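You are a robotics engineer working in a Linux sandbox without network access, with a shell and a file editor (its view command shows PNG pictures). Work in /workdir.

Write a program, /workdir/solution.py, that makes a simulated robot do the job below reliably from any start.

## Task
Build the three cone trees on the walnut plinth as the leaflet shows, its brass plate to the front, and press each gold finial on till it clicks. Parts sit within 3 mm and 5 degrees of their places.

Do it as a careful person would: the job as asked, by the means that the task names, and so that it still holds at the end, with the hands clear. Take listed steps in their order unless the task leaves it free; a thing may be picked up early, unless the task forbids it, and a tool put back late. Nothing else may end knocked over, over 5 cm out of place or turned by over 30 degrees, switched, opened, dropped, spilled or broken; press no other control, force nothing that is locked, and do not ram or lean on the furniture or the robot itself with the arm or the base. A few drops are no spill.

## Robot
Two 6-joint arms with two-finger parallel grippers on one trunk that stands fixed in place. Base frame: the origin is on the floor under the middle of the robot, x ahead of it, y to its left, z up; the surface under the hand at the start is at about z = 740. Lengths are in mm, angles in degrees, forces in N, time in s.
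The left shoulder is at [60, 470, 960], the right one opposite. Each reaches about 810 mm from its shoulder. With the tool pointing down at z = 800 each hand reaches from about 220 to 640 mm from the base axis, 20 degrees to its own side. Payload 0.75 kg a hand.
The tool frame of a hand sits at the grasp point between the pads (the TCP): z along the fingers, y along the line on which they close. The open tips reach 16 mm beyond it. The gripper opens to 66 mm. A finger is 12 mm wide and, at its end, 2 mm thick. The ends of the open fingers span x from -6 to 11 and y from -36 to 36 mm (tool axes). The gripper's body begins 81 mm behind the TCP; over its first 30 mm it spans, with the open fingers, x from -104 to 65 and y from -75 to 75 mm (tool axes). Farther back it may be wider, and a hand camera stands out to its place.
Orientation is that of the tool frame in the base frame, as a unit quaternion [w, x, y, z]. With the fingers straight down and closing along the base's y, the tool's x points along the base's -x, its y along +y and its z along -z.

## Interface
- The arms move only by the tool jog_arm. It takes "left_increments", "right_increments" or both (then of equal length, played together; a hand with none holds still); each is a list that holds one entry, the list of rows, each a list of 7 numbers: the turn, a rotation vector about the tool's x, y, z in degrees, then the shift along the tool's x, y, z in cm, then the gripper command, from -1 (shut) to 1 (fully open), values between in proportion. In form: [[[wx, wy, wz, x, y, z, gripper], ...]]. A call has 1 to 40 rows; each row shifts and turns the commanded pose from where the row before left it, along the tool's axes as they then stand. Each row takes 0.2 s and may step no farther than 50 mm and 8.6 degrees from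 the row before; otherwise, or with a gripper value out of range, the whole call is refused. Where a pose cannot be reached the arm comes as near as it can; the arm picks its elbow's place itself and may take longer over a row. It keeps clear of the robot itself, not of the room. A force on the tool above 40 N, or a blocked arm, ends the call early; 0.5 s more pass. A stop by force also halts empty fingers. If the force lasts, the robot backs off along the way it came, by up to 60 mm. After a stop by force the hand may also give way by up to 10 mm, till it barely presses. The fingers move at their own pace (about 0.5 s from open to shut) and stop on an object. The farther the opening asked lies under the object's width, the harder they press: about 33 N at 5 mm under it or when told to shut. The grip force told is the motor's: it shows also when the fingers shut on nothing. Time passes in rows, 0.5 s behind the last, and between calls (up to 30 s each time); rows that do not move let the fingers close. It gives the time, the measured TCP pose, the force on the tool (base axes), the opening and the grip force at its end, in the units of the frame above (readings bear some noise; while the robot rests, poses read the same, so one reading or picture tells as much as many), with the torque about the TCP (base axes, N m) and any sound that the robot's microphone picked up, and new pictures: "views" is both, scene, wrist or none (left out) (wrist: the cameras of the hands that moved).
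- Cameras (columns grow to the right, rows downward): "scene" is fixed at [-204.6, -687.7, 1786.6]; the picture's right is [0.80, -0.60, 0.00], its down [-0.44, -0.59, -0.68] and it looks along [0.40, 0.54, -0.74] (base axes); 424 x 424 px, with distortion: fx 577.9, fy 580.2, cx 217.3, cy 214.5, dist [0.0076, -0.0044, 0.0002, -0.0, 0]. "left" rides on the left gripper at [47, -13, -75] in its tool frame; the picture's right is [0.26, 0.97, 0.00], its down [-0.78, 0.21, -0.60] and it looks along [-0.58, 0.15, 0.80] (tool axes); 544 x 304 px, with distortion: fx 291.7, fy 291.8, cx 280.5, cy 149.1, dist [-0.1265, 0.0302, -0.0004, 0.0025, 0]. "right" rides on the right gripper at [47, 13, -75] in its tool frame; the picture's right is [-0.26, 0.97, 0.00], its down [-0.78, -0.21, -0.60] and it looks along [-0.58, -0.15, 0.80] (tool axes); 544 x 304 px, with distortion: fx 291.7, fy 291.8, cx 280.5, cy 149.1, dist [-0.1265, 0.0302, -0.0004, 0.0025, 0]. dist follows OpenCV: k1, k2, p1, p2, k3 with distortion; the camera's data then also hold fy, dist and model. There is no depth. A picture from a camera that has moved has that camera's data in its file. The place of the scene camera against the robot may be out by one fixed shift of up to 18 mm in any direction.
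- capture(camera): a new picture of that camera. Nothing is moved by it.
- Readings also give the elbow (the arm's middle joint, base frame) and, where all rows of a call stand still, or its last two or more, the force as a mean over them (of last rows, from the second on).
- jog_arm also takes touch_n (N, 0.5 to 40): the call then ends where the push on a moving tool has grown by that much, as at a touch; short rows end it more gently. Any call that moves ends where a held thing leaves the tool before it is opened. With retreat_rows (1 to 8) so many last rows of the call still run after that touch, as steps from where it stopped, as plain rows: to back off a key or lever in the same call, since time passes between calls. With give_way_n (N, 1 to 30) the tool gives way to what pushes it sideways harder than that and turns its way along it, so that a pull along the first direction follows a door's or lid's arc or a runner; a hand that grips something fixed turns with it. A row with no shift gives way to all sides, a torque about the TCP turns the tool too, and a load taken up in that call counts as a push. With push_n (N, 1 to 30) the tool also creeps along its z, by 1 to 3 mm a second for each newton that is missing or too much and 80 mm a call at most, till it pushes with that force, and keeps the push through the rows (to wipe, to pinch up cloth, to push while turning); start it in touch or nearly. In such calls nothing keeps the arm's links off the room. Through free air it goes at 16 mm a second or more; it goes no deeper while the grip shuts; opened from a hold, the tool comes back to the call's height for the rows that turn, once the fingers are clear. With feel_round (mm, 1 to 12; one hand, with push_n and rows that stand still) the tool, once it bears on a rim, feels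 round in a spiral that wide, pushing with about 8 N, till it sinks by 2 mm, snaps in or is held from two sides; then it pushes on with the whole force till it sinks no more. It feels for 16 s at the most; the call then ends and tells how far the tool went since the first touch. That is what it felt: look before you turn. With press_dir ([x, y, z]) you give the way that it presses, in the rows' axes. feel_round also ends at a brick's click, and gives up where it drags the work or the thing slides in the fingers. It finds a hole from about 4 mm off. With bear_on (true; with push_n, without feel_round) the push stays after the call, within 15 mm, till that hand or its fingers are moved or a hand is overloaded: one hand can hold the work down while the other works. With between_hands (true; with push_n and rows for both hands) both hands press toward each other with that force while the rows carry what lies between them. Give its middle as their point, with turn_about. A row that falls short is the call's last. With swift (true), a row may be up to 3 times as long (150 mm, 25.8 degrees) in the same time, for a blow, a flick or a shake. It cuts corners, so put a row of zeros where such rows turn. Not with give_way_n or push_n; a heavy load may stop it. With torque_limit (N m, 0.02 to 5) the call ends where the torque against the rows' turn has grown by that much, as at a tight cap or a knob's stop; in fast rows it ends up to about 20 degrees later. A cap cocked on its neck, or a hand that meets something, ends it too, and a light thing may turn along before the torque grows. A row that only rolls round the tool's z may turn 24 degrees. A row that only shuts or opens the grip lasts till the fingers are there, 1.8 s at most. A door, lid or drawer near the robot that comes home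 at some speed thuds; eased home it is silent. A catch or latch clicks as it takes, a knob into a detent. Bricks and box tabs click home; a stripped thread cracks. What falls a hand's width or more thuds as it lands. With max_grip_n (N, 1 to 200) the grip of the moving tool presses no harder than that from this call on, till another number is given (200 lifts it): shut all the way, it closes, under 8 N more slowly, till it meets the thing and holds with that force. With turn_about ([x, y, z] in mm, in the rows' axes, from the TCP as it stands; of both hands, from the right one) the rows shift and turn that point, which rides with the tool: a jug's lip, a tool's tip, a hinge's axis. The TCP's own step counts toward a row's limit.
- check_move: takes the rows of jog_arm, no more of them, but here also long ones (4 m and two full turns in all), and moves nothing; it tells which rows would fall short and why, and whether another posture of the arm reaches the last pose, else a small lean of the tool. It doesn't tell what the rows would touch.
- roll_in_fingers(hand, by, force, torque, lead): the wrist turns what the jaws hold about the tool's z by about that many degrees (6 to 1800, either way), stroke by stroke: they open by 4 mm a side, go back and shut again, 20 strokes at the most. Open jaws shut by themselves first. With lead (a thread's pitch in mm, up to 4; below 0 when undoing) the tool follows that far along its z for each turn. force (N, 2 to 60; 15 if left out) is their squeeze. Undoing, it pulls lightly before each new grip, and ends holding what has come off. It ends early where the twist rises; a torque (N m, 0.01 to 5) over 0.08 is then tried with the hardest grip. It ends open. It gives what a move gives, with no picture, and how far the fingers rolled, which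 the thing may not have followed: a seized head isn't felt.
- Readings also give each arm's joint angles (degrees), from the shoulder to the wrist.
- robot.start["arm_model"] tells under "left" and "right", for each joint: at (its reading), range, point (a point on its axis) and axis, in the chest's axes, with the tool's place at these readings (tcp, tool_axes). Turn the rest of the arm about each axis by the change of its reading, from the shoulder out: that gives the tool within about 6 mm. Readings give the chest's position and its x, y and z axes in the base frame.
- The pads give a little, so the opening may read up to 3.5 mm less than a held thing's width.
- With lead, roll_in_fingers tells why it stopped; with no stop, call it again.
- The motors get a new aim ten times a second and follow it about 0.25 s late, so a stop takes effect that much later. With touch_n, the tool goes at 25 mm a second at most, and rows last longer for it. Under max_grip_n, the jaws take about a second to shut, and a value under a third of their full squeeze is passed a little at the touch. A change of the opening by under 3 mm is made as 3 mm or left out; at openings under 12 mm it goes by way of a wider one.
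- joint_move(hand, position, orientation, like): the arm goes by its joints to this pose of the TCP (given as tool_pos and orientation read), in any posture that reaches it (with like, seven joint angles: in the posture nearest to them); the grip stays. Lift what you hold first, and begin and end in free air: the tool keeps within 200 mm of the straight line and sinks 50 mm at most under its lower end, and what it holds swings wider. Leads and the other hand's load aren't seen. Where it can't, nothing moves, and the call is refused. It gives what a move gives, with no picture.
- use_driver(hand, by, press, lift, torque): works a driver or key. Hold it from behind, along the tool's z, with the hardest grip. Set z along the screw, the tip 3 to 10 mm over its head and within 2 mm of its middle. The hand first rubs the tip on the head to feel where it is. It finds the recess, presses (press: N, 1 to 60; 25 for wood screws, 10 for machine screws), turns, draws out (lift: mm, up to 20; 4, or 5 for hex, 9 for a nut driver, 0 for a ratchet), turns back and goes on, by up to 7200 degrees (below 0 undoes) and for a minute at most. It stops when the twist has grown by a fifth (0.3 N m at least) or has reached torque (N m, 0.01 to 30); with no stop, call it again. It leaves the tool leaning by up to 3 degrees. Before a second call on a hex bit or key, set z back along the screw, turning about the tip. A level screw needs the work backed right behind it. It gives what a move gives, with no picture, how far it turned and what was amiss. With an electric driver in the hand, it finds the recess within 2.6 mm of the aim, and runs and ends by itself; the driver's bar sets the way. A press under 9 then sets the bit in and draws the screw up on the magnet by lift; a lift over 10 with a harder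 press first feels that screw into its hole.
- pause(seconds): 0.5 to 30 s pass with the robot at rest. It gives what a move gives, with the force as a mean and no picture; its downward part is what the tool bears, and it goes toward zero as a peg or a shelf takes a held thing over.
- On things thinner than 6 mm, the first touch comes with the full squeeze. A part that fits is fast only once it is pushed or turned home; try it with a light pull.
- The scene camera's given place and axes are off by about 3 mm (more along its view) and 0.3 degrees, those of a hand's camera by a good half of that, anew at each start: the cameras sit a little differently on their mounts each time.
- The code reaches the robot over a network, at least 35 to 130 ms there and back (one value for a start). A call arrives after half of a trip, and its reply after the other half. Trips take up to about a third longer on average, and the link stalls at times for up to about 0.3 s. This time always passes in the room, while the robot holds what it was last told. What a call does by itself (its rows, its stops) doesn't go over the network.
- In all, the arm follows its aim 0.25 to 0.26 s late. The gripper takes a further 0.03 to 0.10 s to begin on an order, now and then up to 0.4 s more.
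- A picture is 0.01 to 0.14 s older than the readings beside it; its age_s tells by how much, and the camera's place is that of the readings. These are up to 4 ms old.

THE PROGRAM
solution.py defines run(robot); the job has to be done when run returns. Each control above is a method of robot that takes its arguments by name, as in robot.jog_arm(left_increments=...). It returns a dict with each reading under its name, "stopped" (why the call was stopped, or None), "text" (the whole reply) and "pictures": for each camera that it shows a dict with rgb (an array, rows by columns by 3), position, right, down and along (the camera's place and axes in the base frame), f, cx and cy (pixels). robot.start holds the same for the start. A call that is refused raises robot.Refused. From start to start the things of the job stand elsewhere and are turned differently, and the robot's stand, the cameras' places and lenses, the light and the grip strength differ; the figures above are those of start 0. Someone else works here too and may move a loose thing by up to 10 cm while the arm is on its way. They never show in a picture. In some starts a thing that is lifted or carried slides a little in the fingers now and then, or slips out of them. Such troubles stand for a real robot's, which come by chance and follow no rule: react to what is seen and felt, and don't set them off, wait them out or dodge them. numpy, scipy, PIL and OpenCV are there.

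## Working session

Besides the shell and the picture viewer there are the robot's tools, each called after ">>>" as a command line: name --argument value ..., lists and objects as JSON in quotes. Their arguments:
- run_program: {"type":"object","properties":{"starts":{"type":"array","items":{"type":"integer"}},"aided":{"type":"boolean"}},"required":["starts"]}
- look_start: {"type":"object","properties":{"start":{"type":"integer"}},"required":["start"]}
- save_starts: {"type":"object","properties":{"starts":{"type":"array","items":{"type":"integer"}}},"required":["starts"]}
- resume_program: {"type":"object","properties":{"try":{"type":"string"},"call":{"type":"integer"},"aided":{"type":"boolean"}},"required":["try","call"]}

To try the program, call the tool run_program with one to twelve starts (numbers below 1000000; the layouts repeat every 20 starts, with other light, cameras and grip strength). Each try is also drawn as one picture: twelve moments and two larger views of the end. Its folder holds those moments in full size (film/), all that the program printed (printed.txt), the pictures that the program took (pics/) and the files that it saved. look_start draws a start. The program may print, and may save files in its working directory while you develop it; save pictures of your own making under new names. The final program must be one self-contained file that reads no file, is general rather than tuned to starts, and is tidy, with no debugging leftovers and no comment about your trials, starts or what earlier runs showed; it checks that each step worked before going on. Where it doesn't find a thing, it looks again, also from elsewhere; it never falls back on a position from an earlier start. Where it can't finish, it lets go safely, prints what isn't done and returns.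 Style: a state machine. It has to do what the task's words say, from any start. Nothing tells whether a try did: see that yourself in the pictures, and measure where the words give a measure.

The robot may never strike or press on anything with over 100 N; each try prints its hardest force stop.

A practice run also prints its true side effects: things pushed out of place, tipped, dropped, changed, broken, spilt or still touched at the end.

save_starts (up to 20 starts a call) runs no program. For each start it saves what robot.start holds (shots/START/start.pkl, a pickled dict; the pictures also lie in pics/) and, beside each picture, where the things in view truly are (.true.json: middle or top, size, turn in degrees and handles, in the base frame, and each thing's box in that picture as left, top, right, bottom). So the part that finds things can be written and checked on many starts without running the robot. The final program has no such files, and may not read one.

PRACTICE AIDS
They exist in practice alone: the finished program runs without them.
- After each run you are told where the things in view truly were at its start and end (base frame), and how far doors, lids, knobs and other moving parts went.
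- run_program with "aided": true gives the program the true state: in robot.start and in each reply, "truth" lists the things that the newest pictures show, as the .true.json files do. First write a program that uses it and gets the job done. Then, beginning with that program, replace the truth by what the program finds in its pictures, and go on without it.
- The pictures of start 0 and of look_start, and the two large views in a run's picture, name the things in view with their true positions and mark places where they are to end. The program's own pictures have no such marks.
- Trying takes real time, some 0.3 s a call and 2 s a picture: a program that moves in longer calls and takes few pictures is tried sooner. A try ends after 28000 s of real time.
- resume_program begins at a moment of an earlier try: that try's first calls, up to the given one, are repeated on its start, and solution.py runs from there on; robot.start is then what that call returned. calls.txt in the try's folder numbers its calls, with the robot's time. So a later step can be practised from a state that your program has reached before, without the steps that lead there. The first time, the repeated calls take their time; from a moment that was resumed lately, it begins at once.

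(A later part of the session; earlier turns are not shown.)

```bash
cd /workdir && cat src/35_shape.py src/37_parts.py src/40_fit.py
```

```text
# ----------------------------------------------------------------------------- turned shapes

FAR = 30.0


class Shape:
    """A part turned about its z axis. The profile (radius, height) runs anticlockwise.

    Its smooth corners show only as outlines, its ragged ones give no edge to go by."""

    GRID = 0.25

    def __init__(self, profile, smooth=(), ragged=()):
        self.profile = np.array(profile, float)
        self.smooth, self.ragged = set(smooth), set(ragged)
        self.radius, self.height = self.profile.max(0)
        step = np.roll(self.profile, -1, 0) - self.profile
        self.normals = unit(np.column_stack([step[:, 1], -step[:, 0]]))
        cells = np.ceil(np.array([self.radius, self.height]) / self.GRID).astype(int) + 5
        mask = np.zeros(cells[::-1], np.uint8)
        cv2.fillPoly(mask, [np.round(self.profile / self.GRID + [0, 2]).astype(np.int32)], 1)
        self.filled = cv2.erode(mask, np.ones((3, 3), np.uint8)) > 0
        self.outline = self.profile[1:-1]
        solid = np.vstack([[0, 0], self.outline, [0, self.height]])
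        mask = np.ones((2 * int(self.height + 2 * FAR), 2 * int(self.radius + FAR)), np.uint8)
        cv2.fillPoly(mask, [np.round(2 * (solid + [0, FAR])).astype(np.int32)], 0)
        self.gaps = cv2.distanceTransform(mask, cv2.DIST_L2, 5) / 2

    def distance(self, radius, height):
        """How far points lie outside the shape with its bore filled in, up to FAR."""
        rows, cols = self.gaps.shape
        return self.gaps[np.clip(2 * (height + FAR) + 0.5, 0, rows - 1).astype(int),
                         np.minimum(2 * radius + 0.5, cols - 1).astype(int)]

    def surface(self, spacing=9.0):
        """Points spread over the outside."""
        points = []
        for (r, z), (r2, z2) in zip(self.outline, np.vstack([self.outline[1:], [0, self.height]])):
            for t in np.arange(0, 1, spacing / max(np.hypot(r2 - r, z2 - z), spacing)):
                radius = r + t * (r2 - r)
                around = heading(np.linspace(0, 360, int(7 * radius / spacing) + 3, endpoint=False))
                points.append(radius * around + (z + t * (z2 - z)) * UP)
        return np.vstack(points + [self.height * UP])

    def unhidden(self, points, eye):
        """Which points of its surface the shape itself leaves in sight."""
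        steps = np.arange(0.7, min(2.5 * self.radius + 15, 90), 0.9)
        walk = points[:, None] + unit(eye - points)[:, None] * steps[:, None]
        rows, cols = self.filled.shape
        r = np.minimum(np.hypot(walk[..., 0], walk[..., 1]) / self.GRID + 0.5, cols - 1).astype(int)
        z = np.clip(walk[..., 2] / self.GRID + 2.5, 0, rows - 1).astype(int)
        return ~self.filled[z, r].any(1)

    def edges(self, eye, spacing):
        """Points, tangents and curve numbers of the rims and outlines seen from the eye."""
        reach, bearing = np.hypot(eye[0], eye[1]) + 1e-9, np.degrees(np.arctan2(eye[1], eye[0]))
        points, tangents, curves = [], [], []
        count = len(self.profile)
        for i, (r, z) in enumerate(self.profile):
            r2, z2 = self.profile[(i + 1) % count]
            if r > 0 and i not in self.ragged:
                n = int(np.clip(2 * np.pi * r / spacing, 16, 64))
                around = heading(bearing + (np.arange(n) + 0.5) * 360 / n)
                if i in self.smooth:
                    facing = self.normals[[i - 1, i]] @ [around @ eye - r, np.full(n, eye[2] - z)]
                    around = around[facing[0] * facing[1] < 0]
                points.append(r * around + z * UP)
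                tangents.append(np.cross(UP, around))
                curves.append(np.full(len(around), i))
            nr, nz = self.normals[i]
            cosine = (r - nz * (eye[2] - z) / nr) / reach if nr > 0.05 else 2.0
            if abs(cosine) < 1 and not self.ragged & {i, i + 1}:
                n = int(np.clip(np.hypot(r2 - r, z2 - z) / spacing, 1, 40))
                t = ((np.arange(n) + 0.5) / n)[:, None]
                for k, sign in enumerate((1, -1)):
                    out = heading(bearing + sign * np.degrees(np.arccos(cosine)))
                    a, b = r * out + z * UP, r2 * out + z2 * UP
                    points.append(a + t * (b - a))
                    tangents.append(np.tile(unit(b - a), (n, 1)))
                    curves.append(np.full(n, (k + 1) * count + i))
        points, tangents, curves = map(np.concatenate, (points, tangents, curves))
        keep = self.unhidden(points, eye)
        return points[keep], tangents[keep], curves[keep]


# ----------------------------------------------------------------------------- the parts

TENON_LENGTH = 11.2


def rod_shape(length):
    shoulder = length - TENON_LENGTH
    return Shape([(0, 0), (3.7, 0), (4.95, 1.3), (4.95, shoulder - 0.9), (4.05, shoulder), (2.95, shoulder),
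                  (2.95, length - 1.2), (1.7, length), (0, length)], smooth=(1, 2, 4, 6))


def disc_shape(radius):
    return Shape([(5.5, 0), (radius, 0), (radius, 3.2), (radius - 6.5, 3.2), (radius - 6.5, 8), (11, 8), (11, 20),
                  (5.5, 20)])


def cone_shape(radius, height):
    return Shape([(radius - 2.2, 0), (radius - 0.2, 0), (8.5, height), (6.5, height)])


SPOOL = Shape([(5.5, 0.8), (17.1, 0), (17.1, 3.1), (15.3, 4.8), (15.3, 29.4), (17.1, 31.1), (17.1, 34.2), (5.5, 33.4)])
COLLAR = Shape([(21.2, 3.9), (22, 3.9), (25.3, 7), (22, 17), (17.95, 19.7)], ragged=(2, 3))
FINIAL = Shape([(3.2, 0), (7.6, 0), (9.9, 3), (11.25, 6.5), (11.5, 10.5), (11.3, 14.5), (9.6, 18.3), (5, 23.1), (0, 30.6)],
               smooth=range(1, 8))
HOLE = Shape([(0, 0), (5.4, 0), (0, 0.01)])
TENON = Shape([(0, 0), (2.95, 0), (2.95, 10), (1.7, TENON_LENGTH), (0, TENON_LENGTH)], smooth=(2,))
ROD_TOP = rod_shape(60)
BALL = 11.0
BALL_SHAPE = Shape([(11.3 * np.sin(a), BALL - BALL * np.cos(a)) for a in np.linspace(0, np.pi, 9)], smooth=range(9))


@dataclasses.dataclass(eq=False)
class Kind:
    """What a part looks like, how it is held and how high above the plinth its foot belongs."""

    name: str
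    role: str
    shape: Shape
    rings: tuple
    seat: float
    grip: float
    depth: float
    width: float
    opening: float
    force: float
    taper: float = 0.0

    def lying(self, spot, azimuth):
        """The pose of such a part on its side, with its middle over a spot on the floor."""
        axis = unit(heading(azimuth) - self.taper * UP)
        foot = spot - self.shape.height / 2 * axis * [1, 1, 0]
        return Pose(foot + self.shape.radius / np.hypot(1, self.taper) * UP, axis)


def rod(name, length):
    return Kind(name, "rod", rod_shape(length), (), -22.0, max(44, length - 132), 7, 9.9, 32, 200)


def disc(name, radius):
    return Kind(name, "disc", disc_shape(radius), ((radius, 3), (11, 20), (5.3, 20)), 34.0, 19.5, 9, 22, 42, 200)


def cone(name, radius, height):
    rings = ((radius, 3), (8.5, height), (6.5, height))
    return Kind(name, "cone", cone_shape(radius, height), rings, 37.2, height - 22, 8, 31.5, 52, 19, 0.235)


def collar(cone_height):
    return Kind("collar", "collar", COLLAR, ((19, 20), (25, 3)), cone_height - 24.0, 12, 9, 50.5, 66, 25)


def finial(cone_height):
    return Kind("finial", "finial", FINIAL, ((11.8, 11),), cone_height + 39.0, 12, 10, 22.5, 44, 200)


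SPOOL_KIND = Kind("spool", "spool", SPOOL, ((17, 34), (5.3, 34)), 0.0, 32, 8, 34, 54, 200)
# The leaflet: its steps in order, each with the trees from the robot's right to its left.
LEAFLET = [
    [rod("short rod", 151.5), rod("long rod", 191.5), rod("medium rod", 171.5)],
    [SPOOL_KIND] * 3,
    [disc("small disc", 29), disc("large disc", 39), disc("medium disc", 34)],
    [cone("brocade cone", 27.5, 80), cone("paisley cone", 37.5, 120), cone("striped cone", 32.5, 100)],
    [collar(80), collar(120), collar(100)],
    [finial(80), finial(120), finial(100)],
]


class Part:
    def __init__(self, kind, pose):
        self.kind, self.pose = kind, pose

    def stands(self):
        return self.pose.axis[2] > 0.7

    def middle(self):
        return self.pose.at(self.kind.shape.height / 2)

    def top(self):
        return self.pose.at(self.kind.shape.height)

    def surface(self):
        return self.kind.shape.surface() @ frame_of(self.pose.axis).T + self.pose.foot

    def bounds(self):
        ends = np.array([self.pose.foot, self.top()])
        girth = self.kind.shape.radius * np.sqrt(np.maximum(1 - self.pose.axis ** 2, 0))
        return ends.min(0) - girth, ends.max(0) + girth

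    def distance(self, points):
        offsets = points - self.pose.foot
        height = offsets @ self.pose.axis
        radius = np.sqrt(np.maximum((offsets ** 2).sum(-1) - height ** 2, 0))
        return self.kind.shape.distance(radius, height)


class Block:
    """A box that the hands keep away from."""

    def __init__(self, middle, size, rot=np.eye(3)):
        self.middle, self.half, self.rot = np.array(middle, float), np.array(size) / 2, rot

    def bounds(self):
        reach = np.abs(self.rot) @ self.half
        return self.middle - reach, self.middle + reach

    def beyond(self, points):
        """How far points lie outside each pair of faces."""
        return np.abs((points - self.middle) @ self.rot) - self.half

    def distance(self, points):
        return np.linalg.norm(np.maximum(self.beyond(points), 0), axis=-1)


# ----------------------------------------------------------------------------- fitting edges

class Pose:
    """Where a turned part is: the middle of its foot, and its axis."""

    def __init__(self, foot, axis=UP):
        self.foot = np.array(foot, float)
        self.axis = unit(np.array(axis, float))

    def at(self, height):
        return self.foot + height * self.axis

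    def moved(self, rot, pos):
        return Pose(rot @ self.foot + pos, rot @ self.axis)

    def within(self, rot, pos):
        return Pose((self.foot - pos) @ rot, self.axis @ rot)

    def stepped(self, step, pivot):
        """Shifted by step[:3] and turned by step[3:] (degrees) about the point at that height."""
        axis = turn(step[3:]) @ self.axis
        return Pose(self.at(pivot) + step[:3] - pivot * axis, axis)


class Trace:
    """The picture's edges across the curves of a model."""

    def __init__(self, view, points, tangents, pivot, axis, window):
        uv = view.project(points)
        along = unit(view.project(points + 0.05 * tangents) - uv)
        across = along[:, ::-1] * [1, -1]
        shift = np.stack([((view.project(points + 0.05 * e) - uv) * across).sum(1) for e in np.eye(3)], 1) / 0.05
        self.jacobian = np.hstack([shift, np.radians(np.cross(points - pivot, shift))])
        self.swelling = (unit(np.cross(axis, np.cross(points - pivot, axis))) * shift).sum(1, keepdims=True)
        self.offsets = np.arange(-np.ceil(window), np.ceil(window) + 0.1, 0.5)
        reach = np.arange(-np.ceil(window) - 1, np.ceil(window) + 1.1, 0.5)
        line = uv[:, None] + reach[:, None] * across[:, None]
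        before, on, after = (sample(view.light, line + k * along[:, None]) for k in (-1.0, 0.0, 1.0))
        mean = (before + on + after) / 3
        slope = np.linalg.norm(mean[:, 2:] - mean[:, :-2], axis=-1)
        aslant = np.linalg.norm(after - before, axis=-1)[:, 1:-1] / 2
        contrast = np.maximum(slope - 1.3 * aslant, 0)[:, 1:-1] / sample(view.level, line[:, 2:-2])
        self.strength = contrast ** 2 / (contrast ** 2 + 0.15 ** 2)
        low, mid, high = slope[:, :-2], slope[:, 1:-1], slope[:, 2:]
        self.peaks = np.where((mid >= low) & (mid > high), self.strength, 0.0)
        self.peak_at = self.offsets + np.clip(0.25 * (high - low) / np.maximum(2 * mid - low - high, 1e-6), -0.3, 0.3)

    def scores(self, steps):
        """Summed edge strength for each trial step of the model."""
        index = np.rint((steps @ self.jacobian.T - self.offsets[0]) * 2).astype(int)
        padded = np.pad(self.strength, ((0, 0), (1, 1)))
        return padded[np.arange(len(padded)), np.clip(index + 1, 0, padded.shape[1] - 1)].sum(1)

    def pulls(self, step, sigma):
        """For each point the likeliest edge's offset, and its weight."""
        likely = self.peaks * np.exp(-0.5 * ((self.peak_at - (self.jacobian @ step[:6])[:, None]) / sigma) ** 2)
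        rows, best = np.arange(len(likely)), likely.argmax(1)
        return self.peak_at[rows, best], likely[rows, best]


def visible_edges(view, shape, pose, spacing_px=2.5):
    """The shape's edge points and tangents in the room that the view should show."""
    frame = frame_of(pose.axis)
    distance = np.linalg.norm(pose.at(shape.height / 2) - view.eye)
    points, tangents, curves = shape.edges((view.eye - pose.foot) @ frame, spacing_px * distance / view.focal[0])
    points, tangents = points @ frame.T + pose.foot, tangents @ frame.T
    keep = view.sees(points)
    return points[keep], tangents[keep], curves[keep]


def traces_of(shape, pose, views, pivot, spread):
    """A trace for each view that shows the shape, as wide as the spread calls for."""
    traces = []
    for view in views:
        middle = pose.at(shape.height / 2)
        scale = view.focal[0] / np.linalg.norm(middle - view.eye)
        if view.inside(view.project(middle), -scale * max(shape.radius, shape.height / 2)):
            points, tangents, _ = visible_edges(view, shape, pose)
            play = spread[:3].max() + np.radians(spread[3:].max()) * max(shape.radius, shape.height - pivot, pivot)
            if len(points) >= 8:
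                traces.append(Trace(view, points, tangents, pose.at(pivot), pose.axis, min(3 + 2.5 * play * scale, 80)))
    return traces


def fit_pose(shape, guess, views, spread, pivot=0.0):
    """Lays a shape on the pictures' edges. Gives its pose and the share of its edges found.

    spread is how far the guess may be off: three shifts, and three turns about the point at
    the pivot's height. Edges may all show a little outside or inside the shape."""
    spread = np.array(spread, float) + 1e-3
    traces = traces_of(shape, guess, views, pivot, spread)
    count = sum(len(trace.jacobian) for trace in traces)
    if count < 20:
        return guess, 0.0
    noise = np.random.default_rng(0).normal(size=(1200, 6)) * spread
    best = np.zeros((1, 6))
    for width in (1.2, 0.4, 0.15, 0.06):
        steps = np.vstack([best, np.resize(best, noise.shape) + width * noise])
        scores = sum(trace.scores(steps) for trace in traces) / count - 0.006 * ((steps / spread) ** 2).sum(1)
        best = steps[np.argsort(-scores)[:12]]
    total, firmness = best[0], np.append(spread, 0.15) ** -2
    for sigmas in ((2.0, 1.4, 1.0), (1.0, 0.8, 0.8)):
        traces = traces_of(shape, guess.stepped(total, pivot), views, pivot, np.zeros(6))
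        if not traces:
            return guess, 0.0
        jacobian, step = np.vstack([np.hstack([trace.jacobian, trace.swelling]) for trace in traces]), np.zeros(7)
        for sigma in sigmas:
            offsets, weights = np.hstack([trace.pulls(step, sigma) for trace in traces])
            weighed = jacobian.T * weights
            step = np.linalg.solve(weighed @ jacobian + np.diag(firmness), weighed @ offsets - firmness * [*total, 0])
        total = total + step[:6]
    return guess.stepped(total, pivot), float(weights.mean())
```

```bash
cd /workdir && cat src/42_holes.py src/44_calibrate.py src/46_find.py
```

```text
# ----------------------------------------------------------------------------- holes

RING = heading(np.arange(0, 360, 11.25))
HOLE_RADIUS = 5.4


def trace_hole(view, uv, area):
    """Fits a level circle's outline to a dark spot; gives its middle and its radius per mm of range."""
    spot = view.eye + view.rays(uv)[0]
    spokes = view.project(view.eye + 300 * (spot - view.eye) + RING) - uv
    gain = np.sqrt(area / np.pi / abs(np.linalg.det(spokes[[0, 8]])))
    steps = np.linspace(0.4, 1.6, 25)
    basis = np.column_stack([np.ones(len(RING)), RING[:, :2]])
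    for _ in range(3):
        levels = sample(view.grey, uv + gain * steps[:, None] * spokes[:, None])
        rise = np.maximum(np.diff(levels, axis=1), 0) ** 3 + 1e-9
        edge = rise @ (steps[1:] + steps[:-1]) / 2 / rise.sum(1)
        fit = np.linalg.lstsq(basis, edge, rcond=None)[0]
        uv, gain = uv + gain * fit[1:] @ spokes[[0, 8]], gain * fit[0]
    dark, light = levels[:, :4].mean(), np.percentile(levels[:, 14:].max(1), 15)
    if np.std(edge - basis @ fit) > 0.085 or dark > 0.45 * light:
        return None
    return uv, gain / 300


def dark_holes(view):
    """Pixels and angular radii of the round, dark, upward holes in a picture."""
    around = cv2.morphologyEx(view.grey, cv2.MORPH_CLOSE, cv2.getStructuringElement(cv2.MORPH_ELLIPSE, (25, 25)))
    holes = []
    for share in (0.15, 0.3, 0.45):
        _, _, stats, centres = cv2.connectedComponentsWithStats((view.grey < share * around - 0.001).astype(np.uint8), 4)
        for (_, _, width, height, area), uv in zip(stats, centres):
            if not (10 < area < 450 and area > 0.55 * width * height and max(width, height) < 2.2 * min(width, height)):
                continue
            if not view.inside(uv, max(width, height)) or view.rays(uv)[0, 2] > -0.5:
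                continue
            if any(np.linalg.norm(uv - known) < 4 for known, _ in holes):
                continue
            hole = trace_hole(view, uv, area)
            if hole is not None:
                holes.append(hole)
    return holes


# ----------------------------------------------------------------------------- calibration

PLINTH_TOP = 774.0
HOLE_PITCH = 105.0
HOLE_LEVELS = np.array([766.0, PLINTH_TOP, 780.0, 826.0, 846.0, 866.0])


class Trouble(Exception):
    """A step did not work."""


class Calibration:
    """Finds the arms' errors from holes that show in several pictures (bundle adjustment)."""

    def __init__(self, views):
        self.views = views
        self.kins = list(dict.fromkeys(view.kin for view in views))
        found = [(i, uv, size) for i, view in enumerate(views) for uv, size in dark_holes(view)]
        self.owner = np.array([i for i, _, _ in found], int)
        self.size = np.array([size for _, _, size in found])
        self.local = np.array([views[i].rays(uv)[0] @ views[i].rot for i, uv, _ in found]).reshape(-1, 3)
        self.arm = np.array([self.kins.index(views[i].kin) for i in self.owner], int)
        self.q = np.array([views[i].q for i in self.owner]).reshape(-1, 6)

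    def sight_lines(self, cals):
        rots, eyes = np.zeros((len(self.q), 3, 3)), np.zeros((len(self.q), 3))
        for arm, (kin, cal) in enumerate(zip(self.kins, cals)):
            mine = self.arm == arm
            rots[mine], eyes[mine] = kin.camera(self.q[mine], cal)
        return rots, eyes, (rots @ self.local[..., None])[..., 0]

    def rough_wrist(self, arm):
        """Tries wrist errors on a grid and keeps those under which the most holes coincide."""
        kin, mine = self.kins[arm], self.arm == arm
        apart = self.owner[mine][:, None] != self.owner[mine]
        best = -1.0
        for wrist in itertools.product(np.arange(-9, 9.1, 1.5), np.arange(-6, 6.1, 1.5), np.arange(-9, 9.1, 3)):
            cal = CAL_START.copy()
            cal[3:6] = wrist
            rots, eyes = kin.camera(self.q[mine], cal)
            rays = (rots @ self.local[mine][..., None])[..., 0]
            spots = eyes + rays * ((PLINTH_TOP - eyes[:, 2]) / rays[:, 2])[:, None]
            score = (np.exp(-((spots[:, None] - spots) ** 2).sum(-1) / (2 * 9.0 ** 2)) * apart).sum()
            if score > best:
                best, kin.cal = score, cal

    def gather(self, use, levels, within):
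        """Groups sightings into holes: a list of (place, sighting numbers)."""
        _, eyes, rays = self.sight_lines([kin.cal for kin in self.kins])
        ranges = (np.array(levels)[:, None] - eyes[:, 2]) / rays[:, 2]
        places = (eyes + ranges[..., None] * rays)[:, use].reshape(-1, 3)
        towards = places[:, None] - eyes
        radius = np.linalg.norm(towards, axis=-1) * self.size
        miss = np.linalg.norm(np.cross(towards, rays), axis=-1)
        near = np.exp(-0.5 * (miss / within) ** 2) * (miss < 2 * within) * (np.abs(radius - HOLE_RADIUS) < 1.2) * use
        holes = []
        while len(places):
            best = near.sum(1).argmax()
            members = np.flatnonzero(near[best])
            if len(members) < 3:
                break
            holes.append((places[best], members))
            near[:, members] = 0
        return holes

    def adjust(self, holes, firmness):
        """Fits the arms' errors and the holes' places; firmness is each height's spread."""
        members = np.concatenate([members for _, members in holes])
        which = np.repeat(np.arange(len(holes)), [len(members) for _, members in holes])
        guess = np.array([place for place, _ in holes])
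        count = len(CAL_START) * len(self.kins)

        def misses(x):
            cals, places = x[:count].reshape(len(self.kins), -1), x[count:].reshape(-1, 3)
            rots, eyes, _ = self.sight_lines(cals)
            seen = unit(((places[which] - eyes[members])[:, None] @ rots[members])[:, 0])
            sights = (seen - self.local[members]).ravel() / 0.0008
            heights = (places[:, 2] - guess[:, 2]) / firmness
            doubtful = np.concatenate([sights, heights])
            return np.concatenate([np.sign(doubtful) * np.sqrt(4 * np.log1p(doubtful ** 2 / 4)),
                                   ((cals - CAL_START) / CAL_SPREAD).ravel()])

        start = np.concatenate([kin.cal for kin in self.kins] + [guess.ravel()])
        x = least_squares(misses, start, x_scale="jac", max_nfev=40, ftol=1e-4).x
        for kin, cal in zip(self.kins, x[:count].reshape(len(self.kins), -1)):
            kin.cal = cal
        return [(place, members) for place, (_, members) in zip(x[count:].reshape(-1, 3), holes)]

    def solve(self):
        """Calibrates both arms; returns the holes' places, the plinth's three first."""
        rows, others = [], []
        for arm in range(len(self.kins)):
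            self.rough_wrist(arm)
            for within in (8.0, 4.0):
                holes = self.gather(self.arm == arm, [PLINTH_TOP], within)
                if len(holes) < 3:
                    raise Trouble("too few holes were seen")
                holes = self.adjust(holes, 8.0)
            row = plinth_row([place for place, _ in holes])
            rows.append([holes[i] for i in row])
            others += [hole for i, hole in enumerate(holes) if i not in row]
        plinth = [(np.mean([place for place, _ in same], 0) * [1, 1, 0] + PLINTH_TOP * UP,
                   np.concatenate([members for _, members in same])) for same in zip(*rows)]
        self.adjust(plinth + others, np.array([0.1] * 3 + [20.0] * len(others)))
        for within, firmness in ((1.5, 2.0), (0.7, 0.3)):
            holes = self.adjust(self.gather(self.arm >= 0, HOLE_LEVELS, within), firmness)
        for view in self.views:
            view.place()
        places = [place for place, _ in holes]
        row = plinth_row(places)
        return [places[i] for i in row] + [place for i, place in enumerate(places) if i not in row]


def plinth_row(places):
    """Numbers of the three holes that lie as the plinth's do, from right to left."""
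    def misfit(row):
        a, b, c = (places[i] for i in row)
        return np.linalg.norm(a + c - 2 * b) + abs(np.linalg.norm(c - a) - 2 * HOLE_PITCH) / 2 + abs(c[2] - a[2])

    order = sorted((i for i, place in enumerate(places) if abs(place[2] - PLINTH_TOP) < 20), key=lambda i: places[i][1])
    row = min(itertools.combinations(order, 3), key=misfit, default=None)
    if row is None or misfit(row) > 10:
        raise Trouble("the plinth was not found")
    return list(row)


# ----------------------------------------------------------------------------- finding parts

class Plan:
    """Top-down maps of a patch of the table, put together from several pictures."""

    CELL = 2.0

    def __init__(self, views, low, high):
        self.views = views
        xs, ys = (np.arange(a, b, self.CELL) for a, b in zip(low, high))
        self.grid = np.stack(np.meshgrid(xs, ys, [0.0], indexing="ij"), -1)[:, :, 0]
        self.levels = {}

    def level(self, height):
        """Mean edge directions, as doubled angles, on a level plane."""
        if height not in self.levels:
            coarse, size = self.grid[::4, ::4] + height * UP, self.grid.shape[1::-1]
            edges, weights = 0.0, 0.0
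            cells = np.stack(np.meshgrid(np.arange(size[0]), np.arange(size[1])), -1).astype(np.float32) / 4
            for view in self.views:
                near = np.clip(400 / np.linalg.norm(coarse - view.eye, axis=-1), 0, 1.3) ** 3
                seen = cv2.erode((view.sees(coarse) * near).astype(np.float32), np.ones((3, 3)))
                weight = cv2.remap(seen, cells, None, cv2.INTER_LINEAR)[..., None]
                uv = cv2.remap(view.project(coarse).astype(np.float32), cells, None, cv2.INTER_LINEAR)
                light = cv2.remap(view.light, uv, None, cv2.INTER_LINEAR)
                dx, dy = (cv2.Sobel(light, -1, i, 1 - i, scale=0.125) for i in (0, 1))
                xx, yy, xy = ((a * b).sum(2) for a, b in ((dx, dx), (dy, dy), (dx, dy)))
                floor = (0.12 * cv2.remap(view.level, uv, None, cv2.INTER_LINEAR)) ** 2 + 1e-9
                edges = edges + weight * np.dstack([xx - yy, 2 * xy]) / (xx + yy + floor)[..., None]
                weights = weights + weight
            self.levels[height] = edges / (weights + 0.5)
        return self.levels[height]

    def match(self, corners, height):
        """How well a closed, level outline about each cell lies on edges."""
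        reach = int(np.abs(corners).max() / self.CELL) + 4
        kernel, total = np.zeros((2 * reach + 1, 2 * reach + 1, 2)), 0.0
        for a, b in zip(corners, np.roll(corners, -1, 0)):
            length, twice = np.linalg.norm(b - a), 2 * np.arctan2(*(b - a)[1::-1])
            count = int(2 * length) + 1
            cells = np.rint((a + np.outer((np.arange(count) + 0.5) / count, b - a)) / self.CELL).astype(int) + reach
            np.add.at(kernel, (cells[:, 0], cells[:, 1]), -length / count * np.array([np.cos(twice), np.sin(twice)]))
            total += length
        kernel, edges = cv2.GaussianBlur(kernel, (0, 0), 0.5) / total, self.level(height)
        return sum(cv2.filter2D(edges[..., k], -1, kernel[..., k], borderType=cv2.BORDER_CONSTANT) for k in (0, 1))

    def best_turn(self, corners, height, angles):
        """For each cell the best match of an outline turned by one of the angles, and that angle."""
        best, turns = -np.inf, 0.0
        for angle in angles:
            scores = self.match(corners @ about(2, angle).T, height)
            best, turns = np.maximum(best, scores), np.where(scores > best, angle, turns)
        return best, turns

    def peaks(self, scores, count, apart=10.0):
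        size = 2 * int(apart / self.CELL) + 1
        tops = scores >= cv2.dilate(scores, np.ones((size, size)))
        order = np.argsort(-scores[tops])[:count]
        return [tuple(cell) for cell in np.argwhere(tops)[order]]


def rectangle(depth, width):
    return np.array([[-1, -1, 0], [1, -1, 0], [1, 1, 0], [-1, 1, 0]]) * [depth / 2, width / 2, 0]


TABLE_TOP = 738.0
BOARD_TOP = 746.0
STANDING = (2.0, 2.0, 0.3, 0.3, 0.3, 0.0)
TILTED = (2.5, 2.5, 2.0, 3.5, 3.5, 0.0)
LYING = (1.5, 1.5, 0.5, 1.0, 1.0, 6.0)
TABLE_AREA = (180.0, -640.0), (780.0, 640.0)
LEAST_MATCH = {"spool": 0.42, "disc": 0.42, "cone": 0.4, "collar": 0.3, "finial": 0.3}
LEAST_SUPPORT = {"rod": 0.28, "spool": 0.38, "disc": 0.38, "cone": 0.4, "collar": 0.3, "finial": 0.38}


def nearest_views(views, point, count=6):
    return sorted((view for view in views if view.sees(point)), key=lambda view: np.linalg.norm(view.eye - point))[:count]


def gold(view, points, middle):
    """How golden (0 to 1) points look: gold has far less blue than what lies round the middle."""
    light = sample(view.light, view.project(np.vstack([middle + 26 * RING, points])))
    blue = light[:, 2] / (light.sum(1) + 0.003)
    return np.clip(1 - blue[len(RING):] / np.median(blue[:len(RING)]), 0, 1)


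def finial_pose(standing, views):
    """A finial stands, unless its gold spike shows beside the ball."""
    ball = standing.at(BALL)
    axes = heading(np.arange(0, 360, 7.5))
    golden, counts = 0.0, 0.5
    for view in views:
        spikes = ball + 14.5 * axes
        clear = view.sees(spikes) & (np.linalg.norm(np.cross(spikes - ball, unit(ball - view.eye)), axis=1) > 12.8)
        golden, counts = golden + clear * gold(view, spikes, ball), counts + clear
    if np.max(golden / counts) < 0.35:
        return standing
    axis = unit(np.maximum(golden / counts - 0.25, 0) ** 2 @ axes)
    return Pose(ball - BALL * axis, axis)


def fit_finial(standing, views, spread):
    """The pose of a finial whose ball is about where a standing one's would be, and its support."""
    standing, _ = fit_pose(BALL_SHAPE, standing, views, spread)
    if not views or np.mean([gold(view, standing.at(BALL) + 6 * RING, standing.at(BALL)) for view in views]) < 0.5:
        return standing, 0.0
    guess = finial_pose(standing, views)
    return fit_pose(FINIAL, guess, views, STANDING if guess.axis[2] > 0.5 else LYING, BALL)


def resting_pose(kind, spot, views, board):
    """The way that a part rests with its top over a spot, and how well the pictures bear it out."""
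    shape, spot = kind.shape, spot * [1, 1, 0]
    local = (spot - board.middle) @ board.rot
    beyond = np.abs(local[:2]) - board.half[:2]
    outward = board.rot[:, beyond.argmax()] * np.sign(local[beyond.argmax()])
    views = nearest_views(views, spot + (BOARD_TOP + shape.height / 2) * UP)
    if kind.role == "finial":
        return fit_finial(Pose(spot + (BOARD_TOP if beyond.max() < 0 else TABLE_TOP) * UP), views, STANDING)
    fits = []
    if beyond.max() < 3:
        fits.append(fit_pose(shape, Pose(spot + BOARD_TOP * UP), views, STANDING))
    if beyond.max() > shape.radius - 3:
        fits.append(fit_pose(shape, Pose(spot + TABLE_TOP * UP), views, STANDING))
    if 0 < beyond.max() < shape.radius + 12:
        axis = unit(UP + outward * 8 / (1.4 * shape.radius + 5))
        guess = Pose(spot + (BOARD_TOP - 2.5) * UP - shape.height * axis * [1, 1, 0], axis)
        fits.append(fit_pose(shape, guess, views, TILTED, shape.height))
    return max(fits, key=lambda fit: fit[1])


def ring_match(plan, kind, floor):
    return np.mean([plan.match(radius * RING, floor + height) for radius, height in kind.rings], 0)


def find_upright(plan, kind, board, known, wanted):
    """Up to so many further parts of a kind that stand (finials may lie) clear of the known ones."""
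    scores = ring_match(plan, kind, BOARD_TOP)
    found = []
    for cell in plan.peaks(scores, 14):
        spot = plan.grid[cell] + (BOARD_TOP + 10) * UP
        if len(found) == wanted or scores[cell] < LEAST_MATCH[kind.role]:
            break
        if any(thing.distance(spot) < min(kind.shape.radius - 6, 10) for thing in known + found):
            continue
        pose, support = resting_pose(kind, spot, plan.views, board)
        if support > LEAST_SUPPORT[kind.role]:
            found.append(Part(kind, pose))
    return found


def overlaps(part, things):
    return (gaps(part.surface(), things) < 1).mean() > 0.55 or gaps(part.middle(), things) < 1


def fallen_guesses(plan, kind):
    """Poses, upright or lying and at any level up to the plinth's, with their outlines' matches; the best first."""
    shape, guesses = kind.shape, []
    side = np.array([[z - shape.height / 2, r, 0] for r, z in shape.outline])
    angles = np.arange(0, 360 if kind.taper else 180, 600 / shape.height)
    if kind.role == "rod":
        angles = angles[np.abs(angles % 90 - 45) < 41]  # The edges of board and table look like rods.
    for floor in (BOARD_TOP - 3, BOARD_TOP + 12, PLINTH_TOP):
        if kind.rings:
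            scores = ring_match(plan, kind, floor)
            guesses += [(scores[cell], Pose(plan.grid[cell] + floor * UP)) for cell in plan.peaks(scores, 30)]
        if kind.role in ("rod", "spool", "cone"):
            level = kind.lying(floor * UP, 0).at(shape.height / 2)[2]
            scores, turns = plan.best_turn(np.vstack([side, side[::-1] * [1, -1, 1]]), level, angles)
            guesses += [(scores[cell], kind.lying(plan.grid[cell] + floor * UP, turns[cell]))
                        for cell in plan.peaks(scores, 30, 20)]
    return sorted(guesses, key=lambda guess: -guess[0])


def find_fallen(plan, kind, known):
    """A part of that kind wherever it has come to rest, or None."""
    shape, middle, fits = kind.shape, kind.shape.height / 2, []
    spread = np.append([3, 3, 5], np.array([1, 1, 0.5]) * min(9, 300 / middle))
    guesses = (guess for guess in fallen_guesses(plan, kind) if not overlaps(Part(kind, guess[1]), known))
    for match, guess in itertools.islice(guesses, 4 if kind.role == "rod" else 16):
        views = nearest_views(plan.views, guess.at(middle))
        if kind.role == "finial":
            fits.append((match, *fit_finial(guess, views, (2, 2, 4, 0, 0, 0))))
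            continue
        pose = fit_pose(shape, guess, views, spread, middle)[0]
        for pose in (pose, Pose(pose.at(shape.height), -pose.axis)):
            fits.append((match, *fit_pose(shape, pose, views, spread / 2, middle)))
    fits = [fit for fit in fits if not overlaps(Part(kind, fit[1]), known)]
    return sorted(fits, key=lambda fit: -fit[2])


def find_board(plan):
    """The board under the parts, by the three edges that the robot's stand cannot hide."""
    scores, angles = plan.best_turn(rectangle(380, 900)[[0, 1, 2, 3, 2, 1]], BOARD_TOP, np.arange(-6, 6.1, 0.5))
    cell = plan.peaks(scores, 1)[0]
    return Block(plan.grid[cell] + (BOARD_TOP - 4) * UP, (380, 900, 8), about(2, angles[cell]))


def find_plinth(plan, last):
    """The plinth by the outline of its top, turned about as it was last seen."""
    was = np.degrees(np.arctan2(last.rot[1, 0], last.rot[0, 0]))
    scores, angles = plan.best_turn(rectangle(90, 320), PLINTH_TOP, was + np.arange(-30, 30.1, 0.75))
    cell = plan.peaks(scores, 1)[0]
    if scores[cell] < 0.3:
        raise Trouble("the plinth was not found")
    return plan.grid[cell] + PLINTH_TOP * UP + np.outer([-1, 0, 1], HOLE_PITCH * heading(angles[cell] + 90))


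def find_rack(plan, plinth):
    """The rack in which the rods come."""
    scores, angles = plan.best_turn(rectangle(30, 200), BOARD_TOP + 25, np.arange(-20.0, 21))
    scores[plinth.distance(plan.grid + PLINTH_TOP * UP) < 15] = 0
    cell = plan.peaks(scores, 1)[0]
    if scores[cell] < 0.4:
        raise Trouble("the rack was not found")
    return Block(plan.grid[cell] + (BOARD_TOP + 12.5) * UP, (32, 202, 25), about(2, angles[cell]))


def find_rods(plan, rack, kinds):
    """Those of the rods that stand in the rack."""
    fits = []
    for offset in (-70, 0, 70):
        guess = Pose(rack.middle + offset * rack.rot[:, 1] - 12.5 * UP)
        views = nearest_views(plan.views, guess.at(135), 8)
        fits.append([fit_pose(kind.shape, guess, views, (2, 2, 0.2, 0.7, 0.7, 0)) for kind in kinds])
    orders = itertools.permutations(range(3), len(kinds))
    order = max(orders, key=lambda slots: sum(fits[s][i][1] for i, s in enumerate(slots)))
    return [Part(kinds[i], fits[s][i][0]) for i, s in enumerate(order) if fits[s][i][1] > LEAST_SUPPORT["rod"]]


def find_leaflet(plan, rack):
    """The leaflet on its stand, which leans back behind the rack."""
    scores, angles = plan.best_turn(rectangle(0, 420), TABLE_TOP, np.arange(-25.0, 26))
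    behind = plan.grid - rack.middle
    scores[(behind[..., 0] < 75) | (behind[..., 0] > 200) | (np.abs(behind[..., 1]) > 200)] = 0
    cell = plan.peaks(scores, 1)[0]
    rot = about(2, angles[cell]) @ about(1, 22)
    return Block(plan.grid[cell] + TABLE_TOP * UP + rot @ [48, 0, 160], (100, 520, 360), rot)
```

```bash
cd /workdir && cat src/50_hand.py src/55_scene.py
```

```text
# ----------------------------------------------------------------------------- moving a hand

FRICTION = np.array([0.17, 0.37, 0.42, 0.16, 0.25, 0.18])
STIFFNESS = np.radians([43.0, 265.0, 227.0, 10.0, 37.0, 10.4])
FULL_OPENING = 66.0
SLIDE = 3.0
HARDEST_PUSH = 32.0


class Hand:
    """Moves one arm. Each command leads the joints by the angle that their friction takes up."""

    def __init__(self, robot, name):
        self.robot, self.name = robot, name
        self.kin = Kinematics(1 if name == "right" else -1)
        self.grip = 1.0
        self.lead = self.sense = self.sliding = np.zeros(6)
        self.clicked = False
        self.mounts = []
        self.view = None
        self.read(robot.start)

    def read(self, reply):
        self.reply = reply
        w, x, y, z = reply[self.name + "_orientation"]
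        self.told = Rotation.from_quat([x, y, z, w]).as_matrix(), np.array(reply[self.name + "_tool_pos"], float)
        self.q = self.kin.read_joints(*self.told)
        if np.isnan(self.q).any():
            self.q = np.delete(np.array(reply[self.name + "_joint angles"], float), 2)
        self.opening = float(reply[self.name + "_opening"])
        self.listen(reply)

    def listen(self, reply):
        sounds = [line for line in reply["text"].splitlines() if line.startswith("heard")]
        self.clicked |= any("snap" in sound or "click" in sound for sound in sounds)

    def pose(self):
        return self.kin.pose(self.q)

    def picture(self):
        """A new picture; each also tells once more how the camera is given to sit on the tool."""
        reply = self.robot.capture(camera=self.name)
        self.listen(reply)
        picture = reply["pictures"][self.name]
        view, (rot, pos) = View(picture), self.told
        self.mounts.append((rot.T @ view.rot, (view.eye - pos) @ rot))
        return picture

    def fix_mount(self):
        rots, places = zip(*self.mounts)
        self.kin.mount = Rotation.from_matrix(rots).mean().as_matrix(), np.mean(places, 0)

    def look(self):
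        self.view = HandView(self.picture(), self.kin, self.opening)
        self.q = self.view.q
        return self.view

    def friction(self, q):
        """The shoulder's friction grows with the arm's reach."""
        reach = np.linalg.norm((self.kin.chain(q)[1] - self.kin.shoulder)[:2])
        return FRICTION + np.array([0, 0.00163 * reach, 0, 0, 0, 0])

    def rows_to(self, aims):
        """The rows that lead from the last command through some sets of joint angles."""
        track = [self.q + self.lead]
        for aim in aims:
            rot, pos = self.kin.read_pose(np.array([track[-1], aim]))
            size = max(np.linalg.norm(pos[1] - pos[0]) / 42, np.linalg.norm(turn_of(rot[0].T @ rot[1])) / 7.5)
            track += list(np.linspace(track[-1], aim, int(size) + 2)[1:])
        rot, pos = self.kin.read_pose(np.array(track))
        return [[*turn_of(rot[i].T @ rot[i + 1]), *((pos[i + 1] - pos[i]) @ rot[i] / 10), self.grip]
                for i in range(len(track) - 1)]

    def send(self, aims, rest=0, **options):
        """Commands the joint angles in turn, and then so many rows of rest."""
        rows = np.array(self.rows_to(aims) + [[0, 0, 0, 0, 0, 0, self.grip]] * rest, float).tolist()
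        before, command = self.q, aims[-1] if len(aims) else self.q + self.lead
        for i in range(0, len(rows), 40):
            try:
                self.read(self.robot.jog_arm(**{self.name + "_increments": [rows[i:i + 40]]}, views="none", **options))
            except self.robot.Refused as refusal:
                raise Trouble(f"a move was refused: {refusal}") from refusal
            stop = self.reply["stopped"] or "out of reach" * ("out of reach" in self.reply["text"])
            if stop:
                self.lead = self.sliding = np.zeros(6)
                if "left the tool" in stop and self.grip > -1:
                    return  # Fingertips that only pressed on a thing have come off it.
                raise Trouble(f"the {self.name} arm stopped early: {stop}")
        self.lead = command - self.q
        self.sliding = self.sense * (self.sense * (self.q - before) * JOINT_LEVERS > SLIDE)

    def make_up(self, share, expected=0.0):
        """Has the next commands make up for a share of the joints' lag that friction doesn't explain."""
        lag, friction = self.lead - expected, self.friction(self.q)
        explained = np.where(self.sliding != 0, self.sliding * friction, np.clip(lag, -friction, friction))
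        self.lead = self.lead - share * (lag - explained)
        return share * (lag - explained)

    def aims_for(self, track):
        """The commands under which the joints follow a track of joint angles."""
        ways = np.diff(np.vstack([self.q, track]), axis=0) * JOINT_LEVERS
        senses = np.clip(ways * len(track) / 0.3, -1, 1)
        self.sense = np.trunc(senses[-1])
        return [q + sense * self.friction(q) for q, sense in zip(track, senses)]

    def joints(self, rot, pos):
        q = self.kin.joints(rot, pos)
        if np.isnan(q).any():
            raise Trouble(f"a place is out of the {self.name} arm's reach")
        return q

    def slide(self, rot, pos, step=12.0, free=True, **options):
        """Moves the tool along the straight way to a true pose; free tells that it meets nothing."""
        rot0, pos0 = self.pose()
        swing, length = turn_of(rot @ rot0.T), np.linalg.norm(pos - pos0)
        count = int(max(length / step, np.linalg.norm(swing) / 4)) + 1
        t = np.arange(1, count + 1)[:, None] / count
        self.send(self.aims_for(self.joints(turn(t * swing) @ rot0, pos0 + t * (pos - pos0))), **options)
        if free:
            self.make_up(0.45 if length < 30 else 0.8)

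    def settle(self, rot, pos, within, tries):
        """Corrects till the tool is at the pose."""
        for _ in range(tries):
            if np.linalg.norm(self.pose()[1] - pos) < within:
                break
            self.slide(rot, pos)

    def push(self, rot, pos, force, trim):
        """Leads the joints beyond a pose by what makes the tool push down with that force."""
        q = self.joints(rot, pos)
        sinking = (pos[2] - self.kin.pose(q + 0.01 * np.eye(6))[1][:, 2]) / np.radians(0.01) / 1000
        aim = q + np.sign(self.joints(rot, pos - UP) - q) * self.friction(q) + force * sinking / STIFFNESS + trim
        self.ease_to(aim)

    def bear_down(self, rot, pos, lowest):
        """Pushes straight down at a place, harder and harder, till it clicks or the tool gets that low."""
        trim = np.zeros(6)
        for force in np.arange(1.5, HARDEST_PUSH, 1.5):
            self.push(rot, pos * [1, 1, 0] + self.pose()[1] * UP, force, trim)
            place = self.pose()[1]
            stray = np.linalg.norm((place - pos)[:2])
            if self.clicked or place[2] < lowest or stray > 8 or self.reply[self.name + "_force"][2] > HARDEST_PUSH:
                break
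            if force < 5:
                pos = (pos + place) / 2
            share = 0.7 * (1 - 0.8 / max(stray, 0.8))
            trim = 0.95 * trim + share * (self.joints(rot, pos * [1, 1, 0] + place * UP) - self.q)
        self.relax()

    def ease_to(self, aim):
        last = self.q + self.lead
        count = int(np.linalg.norm((aim - last) * JOINT_LEVERS) / 8) + 1
        self.send(np.linspace(last, aim, count + 1)[1:])

    def relax(self):
        """Stops pushing on whatever the tool touches."""
        self.ease_to(self.q)

    def travel(self, corners, pace=1.0):
        """Runs along straight lines in joint space, slowly at both ends."""
        corners = np.vstack([self.q, corners])
        fine = np.vstack([np.linspace(a, b, 60, endpoint=False) for a, b in zip(corners, corners[1:])] + [corners[-1]])
        rot, pos = self.kin.read_pose(fine)
        swing = np.linalg.norm(turn_of(np.swapaxes(rot[:-1], 1, 2) @ rot[1:]), axis=1)
        steps = np.maximum(np.linalg.norm(np.diff(pos, axis=0), axis=1), 5 * swing) + 1e-6
        done = np.cumsum(steps) - steps / 2
        speed = pace * np.minimum(32, 10 + 0.4 * np.minimum(done, steps.sum() - done))
        clock = np.concatenate([[0], np.cumsum(steps / speed)])
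        ticks = np.linspace(0, clock[-1], int(clock[-1]) + 2)[1:]
        self.send(self.aims_for(np.column_stack([np.interp(ticks, clock, angles) for angles in fine.T])), rest=1)
        self.make_up(1.0)

    def set_opening(self, width, rest=2, **options):
        self.grip = float(np.clip(2 * width / FULL_OPENING - 1, -1, 1))
        self.send([], rest, **options)


# ----------------------------------------------------------------------------- the work place

ROBOT_BODY = [Block((0, 0, 810), (352, 1400, 50)), Block((60, 470, 900), (130, 130, 220)),
              Block((60, -470, 900), (130, 130, 220))]


# How far the rod's tip stands out of a cone that is right down, and how high other parts may sit.
PROTRUSION = 12.5
MOST_HEIGHT = {"rod": 4.0, "spool": 4.0, "disc": 4.0, "cone": 1.1, "collar": 4.0, "finial": 8.0}


def measured(shape, guess, views, spread):
    """The pose of a shape that has to be there, pivoted at its top."""
    pose, support = fit_pose(shape, guess, views, spread, shape.height)
    if support < 0.3:
        raise Trouble("the tree was not seen")
    return pose


def tenon_in(cone, views):
    """The pose of the rod's tip that stands out of a cone, and how well the pictures bear it out."""
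    guess = Pose(cone.top() + (PROTRUSION - TENON_LENGTH) * UP)
    return fit_pose(TENON, guess, views, (0.9, 0.9, 1.5, 0.5, 0.5, 0), TENON_LENGTH)


class Scene:
    """What is known of the table: the plinth with its trees, the loose parts and what else stands there."""

    def __init__(self, holes, plan):
        self.trees = [[], [], []]
        self.clicked = set()
        self.place_plinth(np.array(holes[:3]) * [1, 1, 0] + PLINTH_TOP * UP)
        self.take_stock(plan)

    def place_plinth(self, holes):
        self.holes, across = holes, unit(holes[2] - holes[0])
        self.plinth = Block(holes[1] - 14 * UP, (98, 328, 28), np.column_stack([np.cross(across, UP), across, UP]))
        for hole, parts in zip(holes, self.trees):
            for part in parts:
                part.pose = Pose(hole + part.kind.seat * UP)

    def follow_plinth(self, plan):
        holes = find_plinth(plan, self.plinth)
        if np.abs(holes - self.holes).max() > 3.5:
            self.place_plinth(holes)

    def things(self):
        return [self.plinth, self.rack, self.leaflet] + self.loose + [part for tree in self.trees for part in tree]

    def floor_at(self, points):
        """The height of the table, board or plinth under some points."""
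        over_board, over_plinth = (block.beyond(points)[..., :2].max(-1) < 0 for block in (self.board, self.plinth))
        return np.where(over_plinth, PLINTH_TOP, np.where(over_board, BOARD_TOP, TABLE_TOP))

    def step(self):
        """The leaflet's step that is under way."""
        return min(len(parts) for parts in self.trees)

    def wanted(self):
        """The kinds that this step still calls for, by their trees."""
        step = self.step()
        return {tree: LEAFLET[step][tree] for tree, parts in enumerate(self.trees) if len(parts) == step < len(LEAFLET)}

    def missing(self, role, held=None):
        """The kinds of that role whose parts are not held, built in or known to lie somewhere."""
        kinds = [kind for step in LEAFLET for kind in step if kind.role == role]
        for part in self.things() + [held]:
            same = [kind for kind in kinds if isinstance(part, Part) and kind.name == part.kind.name]
            if same:
                kinds.remove(same[0])
        return kinds

    def take_stock(self, plan, held=None):
        """Finds the loose parts afresh."""
        self.board = find_board(plan)
        self.rack = find_rack(plan, self.plinth)
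        self.leaflet = find_leaflet(plan, self.rack)
        self.loose = []
        self.loose += find_rods(plan, self.rack, self.missing("rod", held))
        for role in ("cone", "spool", "disc", "collar", "finial"):
            kinds = self.missing(role, held)
            for name in dict.fromkeys(kind.name for kind in kinds):
                same = [kind for kind in kinds if kind.name == name]
                self.loose += find_upright(plan, same[0], self.board, self.things(), len(same))

    def way_onto(self, tree):
        """The pose in which a tree's next part belongs, and where its foot meets the tree on the way down."""
        hole, parts = self.holes[tree], self.trees[tree]
        entry = parts[0].top() if parts else hole
        height = LEAFLET[len(parts)][tree].seat
        lean = (entry - hole) * [1, 1, 0] / max(entry[2] - hole[2], 1)
        return Pose(hole + height * (UP + lean)), entry

    def threaded_on(self, part):
        """The tree that a loose part hangs or stands on, or None."""
        offsets = part.pose.foot - self.holes
        trees = np.flatnonzero(np.hypot(offsets[:, 0], offsets[:, 1]) < 12)
        return int(trees[0]) if len(trees) and part.stands() else None

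    def see_top(self, tree, views):
        """Measures, in close views, where the next part meets a tree: its hole, or its rod's tip."""
        parts, spread = self.trees[tree], (2.5, 2.5, 0.8, 0.8, 0.8, 0)
        if not parts:
            self.holes[tree] = measured(HOLE, Pose(self.holes[tree]), views, spread[:3] + (0, 0, 0)).foot
            return
        rod = parts[0]
        if len(parts) > 3:
            cone = parts[3]
            cone.pose = measured(cone.kind.shape, cone.pose, views, spread)
            tenon, support = tenon_in(cone, views)
            top = tenon.at(TENON_LENGTH) if support > 0.3 else cone.top() + PROTRUSION * UP
        else:
            guess = Pose(rod.top() - ROD_TOP.height * rod.pose.axis, rod.pose.axis)
            top = measured(ROD_TOP, guess, views, spread).at(ROD_TOP.height)
        aside = (top - self.holes[tree]) * [1, 1, 0]
        self.holes[tree] += unit(aside) * max(np.linalg.norm(aside) - 4.5, 0)
        axis = unit(top - self.holes[tree] + 11 * UP)
        rod.pose = Pose(top - rod.kind.shape.height * axis, axis)

    def places_on(self, tree, kind):
        """The poses in which a part may have come to rest on a tree: in its place, or caught on the rod's shoulder."""
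        seat, entry = self.way_onto(tree)
        return [seat] + [Pose(entry - TENON_LENGTH * UP)] * (kind.role in ("spool", "disc"))

    def see_placed(self, tree, kind, views):
        """The part of that kind, if close views show it on a tree."""
        spread, pivot = ((1, 1, 1, 1, 1, 0), 11) if kind.role == "rod" else ((2, 2, 2.5, 2, 2, 0), kind.grip)
        if kind.role == "collar":
            cone = self.trees[tree][3]
            core = np.vstack([cone.top() + 7 * RING, cone.pose.foot + (cone.kind.shape.radius - 1.7) * RING])
            views = [view.past(Solid(core)) for view in views]
        for guess in self.places_on(tree, kind):
            pose, support = fit_pose(kind.shape, guess, views, spread, pivot)
            if support > (0.42 if kind.role == "collar" else 0.33):
                return Part(kind, pose)
        return None

    def sits(self, tree, part, views):
        """Whether a part that was seen on a tree is right down and upright."""
        role = part.kind.role
        height = part.pose.foot[2] - self.way_onto(tree)[0].foot[2]
        if role == "cone":
            tenon, support = tenon_in(part, views)
            height = part.top()[2] + PROTRUSION - tenon.at(TENON_LENGTH)[2] if support > 0.35 else height - 2
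        return height < MOST_HEIGHT[role] and angle_between(part.pose.axis, UP) < (12 if role == "finial" else 6)


def gaps(points, things):
    """The distance of points from the nearest of some things, up to FAR."""
    flat = points.reshape(-1, 3)
    x, y, z = np.ascontiguousarray(flat.T)
    gap = np.full(len(flat), FAR)
    for thing in things:
        low, high = thing.bounds()
        near = np.flatnonzero((z < high[2] + FAR) & (y > low[1] - FAR) & (y < high[1] + FAR))
        near = near[(x[near] > low[0] - FAR) & (x[near] < high[0] + FAR)]
        if len(near):
            gap[near] = np.minimum(gap[near], thing.distance(flat[near]))
    return gap.reshape(points.shape[:-1])


def arm_blocks(kin, q):
    """Boxes round an arm's hand and forearm."""
    elbow, wrist, fore, _ = kin.chain(q)
    rot, pos = kin.pose(q)
    return [Block(pos + rot @ [-22, 0, -115], (180, 150, 264), rot), Block((elbow + wrist) / 2, (100, 100, 400), fore)]


class Space:
    """How much room one hand has among the things, at a given opening and with its load."""

    def __init__(self, kin, things, opening, load=None):
        self.kin, self.things = kin, things
        self.fingers, self.body = gripper_points(round(opening), kin.side)
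        if load is not None:
            self.fingers = np.vstack([self.fingers, load.surface()])

    def measure(self, q):
        """For each posture the least gap to any thing, and the lowest point of fingers and load."""
        rot, pos = self.kin.pose(q)
        elbow, wrist, _, _ = self.kin.chain(q)
        fingers, body = (points @ np.swapaxes(rot, 1, 2) + pos[:, None] for points in (self.fingers, self.body))
        forearm = wrist[:, None] + np.linspace(0, 0.8, 7)[:, None] * (elbow - wrist)[:, None]
        forearm = (forearm[:, :, None] + 45 * np.vstack([np.eye(3), -np.eye(3)])).reshape(len(q), -1, 3)
        gap = gaps(np.concatenate([fingers, body, forearm], 1), self.things).min(1)
        return np.minimum(gap, body[..., 2].min(1) - BOARD_TOP), fingers[..., 2].min(1)

    def room(self, q):
        gap, lowest = self.measure(q)
        return np.minimum(gap, lowest - BOARD_TOP)

    def along(self, rots, places, floor=BOARD_TOP + 1):
        """For ways of tool poses (way, pose), the joint angles and each way's least gap; -1 if barred."""
        q = self.kin.joints(rots, places)
        fine = ((q > JOINT_LOW + 3) & (q < JOINT_HIGH - 3)).all((1, 2))
        least = np.full(len(q), -1.0)
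        if fine.any():
            gap, lowest = (v.reshape(-1, q.shape[1]).min(1) for v in self.measure(q[fine].reshape(-1, 6)))
            least[fine] = np.where(lowest > floor, gap, -1)
        return q, least

    def route(self, start, goal, margin):
        """Corners of a free way in joint space, or None."""
        ends = np.array([start, goal])
        rots, places = self.kin.pose(ends)
        slack = np.minimum(self.room(ends), margin) - 1.5
        nodes = [ends, self.high_postures()]
        for rot, pos in zip(rots, places):
            inward = unit((self.kin.shoulder - pos) * [1, 1, 0])
            shifts = [up * UP + back * way for up in (0, 50, 110, 190, 270) for way in (-rot[:, 2], inward)
                      for back in (0, 60, 140)]
            nodes.append(self.kin.joints(rot, pos + np.unique(shifts, axis=0)))
        nodes = np.vstack(nodes)
        nodes = np.vstack([ends, nodes[2:][~np.isnan(nodes[2:]).any(1)]])

        def free(q):
            reach = np.linalg.norm(self.kin.pose(q)[1][:, None] - places, axis=-1)
            return self.room(q) >= np.minimum((slack + 0.1 * reach).min(1), margin)

        nodes = nodes[free(nodes) | (np.arange(len(nodes)) < 2)]
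        cost = np.linalg.norm((nodes[:, None] - nodes) * JOINT_LEVERS, axis=-1) + 25
        checked = set()
        for _ in range(250):
            before = dijkstra(cost, indices=1, return_predecessors=True)[1]
            if before[0] < 0:
                return None
            path = [0]
            while path[-1] != 1:
                path.append(before[path[-1]])
            for a, b in zip(path, path[1:]):
                if (a, b) not in checked:
                    t = np.linspace(0, 1, int(cost[a, b] / 12) + 2)[1:-1, None]
                    if not free(nodes[a] + t * (nodes[b] - nodes[a])).all():
                        cost[a, b] = cost[b, a] = 0
                        break
                    checked.add((a, b))
            else:
                return nodes[path[1:]]
        return None

    def high_postures(self):
        azimuth, lean, x, y, z = np.random.default_rng(0).uniform(
            (-30, -10, 230, -480, 1000), (100, 50, 500, 60, 1150), (90, 5)).T
        side = self.kin.side
        return self.kin.joints(attitude(side * azimuth, lean), np.column_stack([x, side * y, z]))
```

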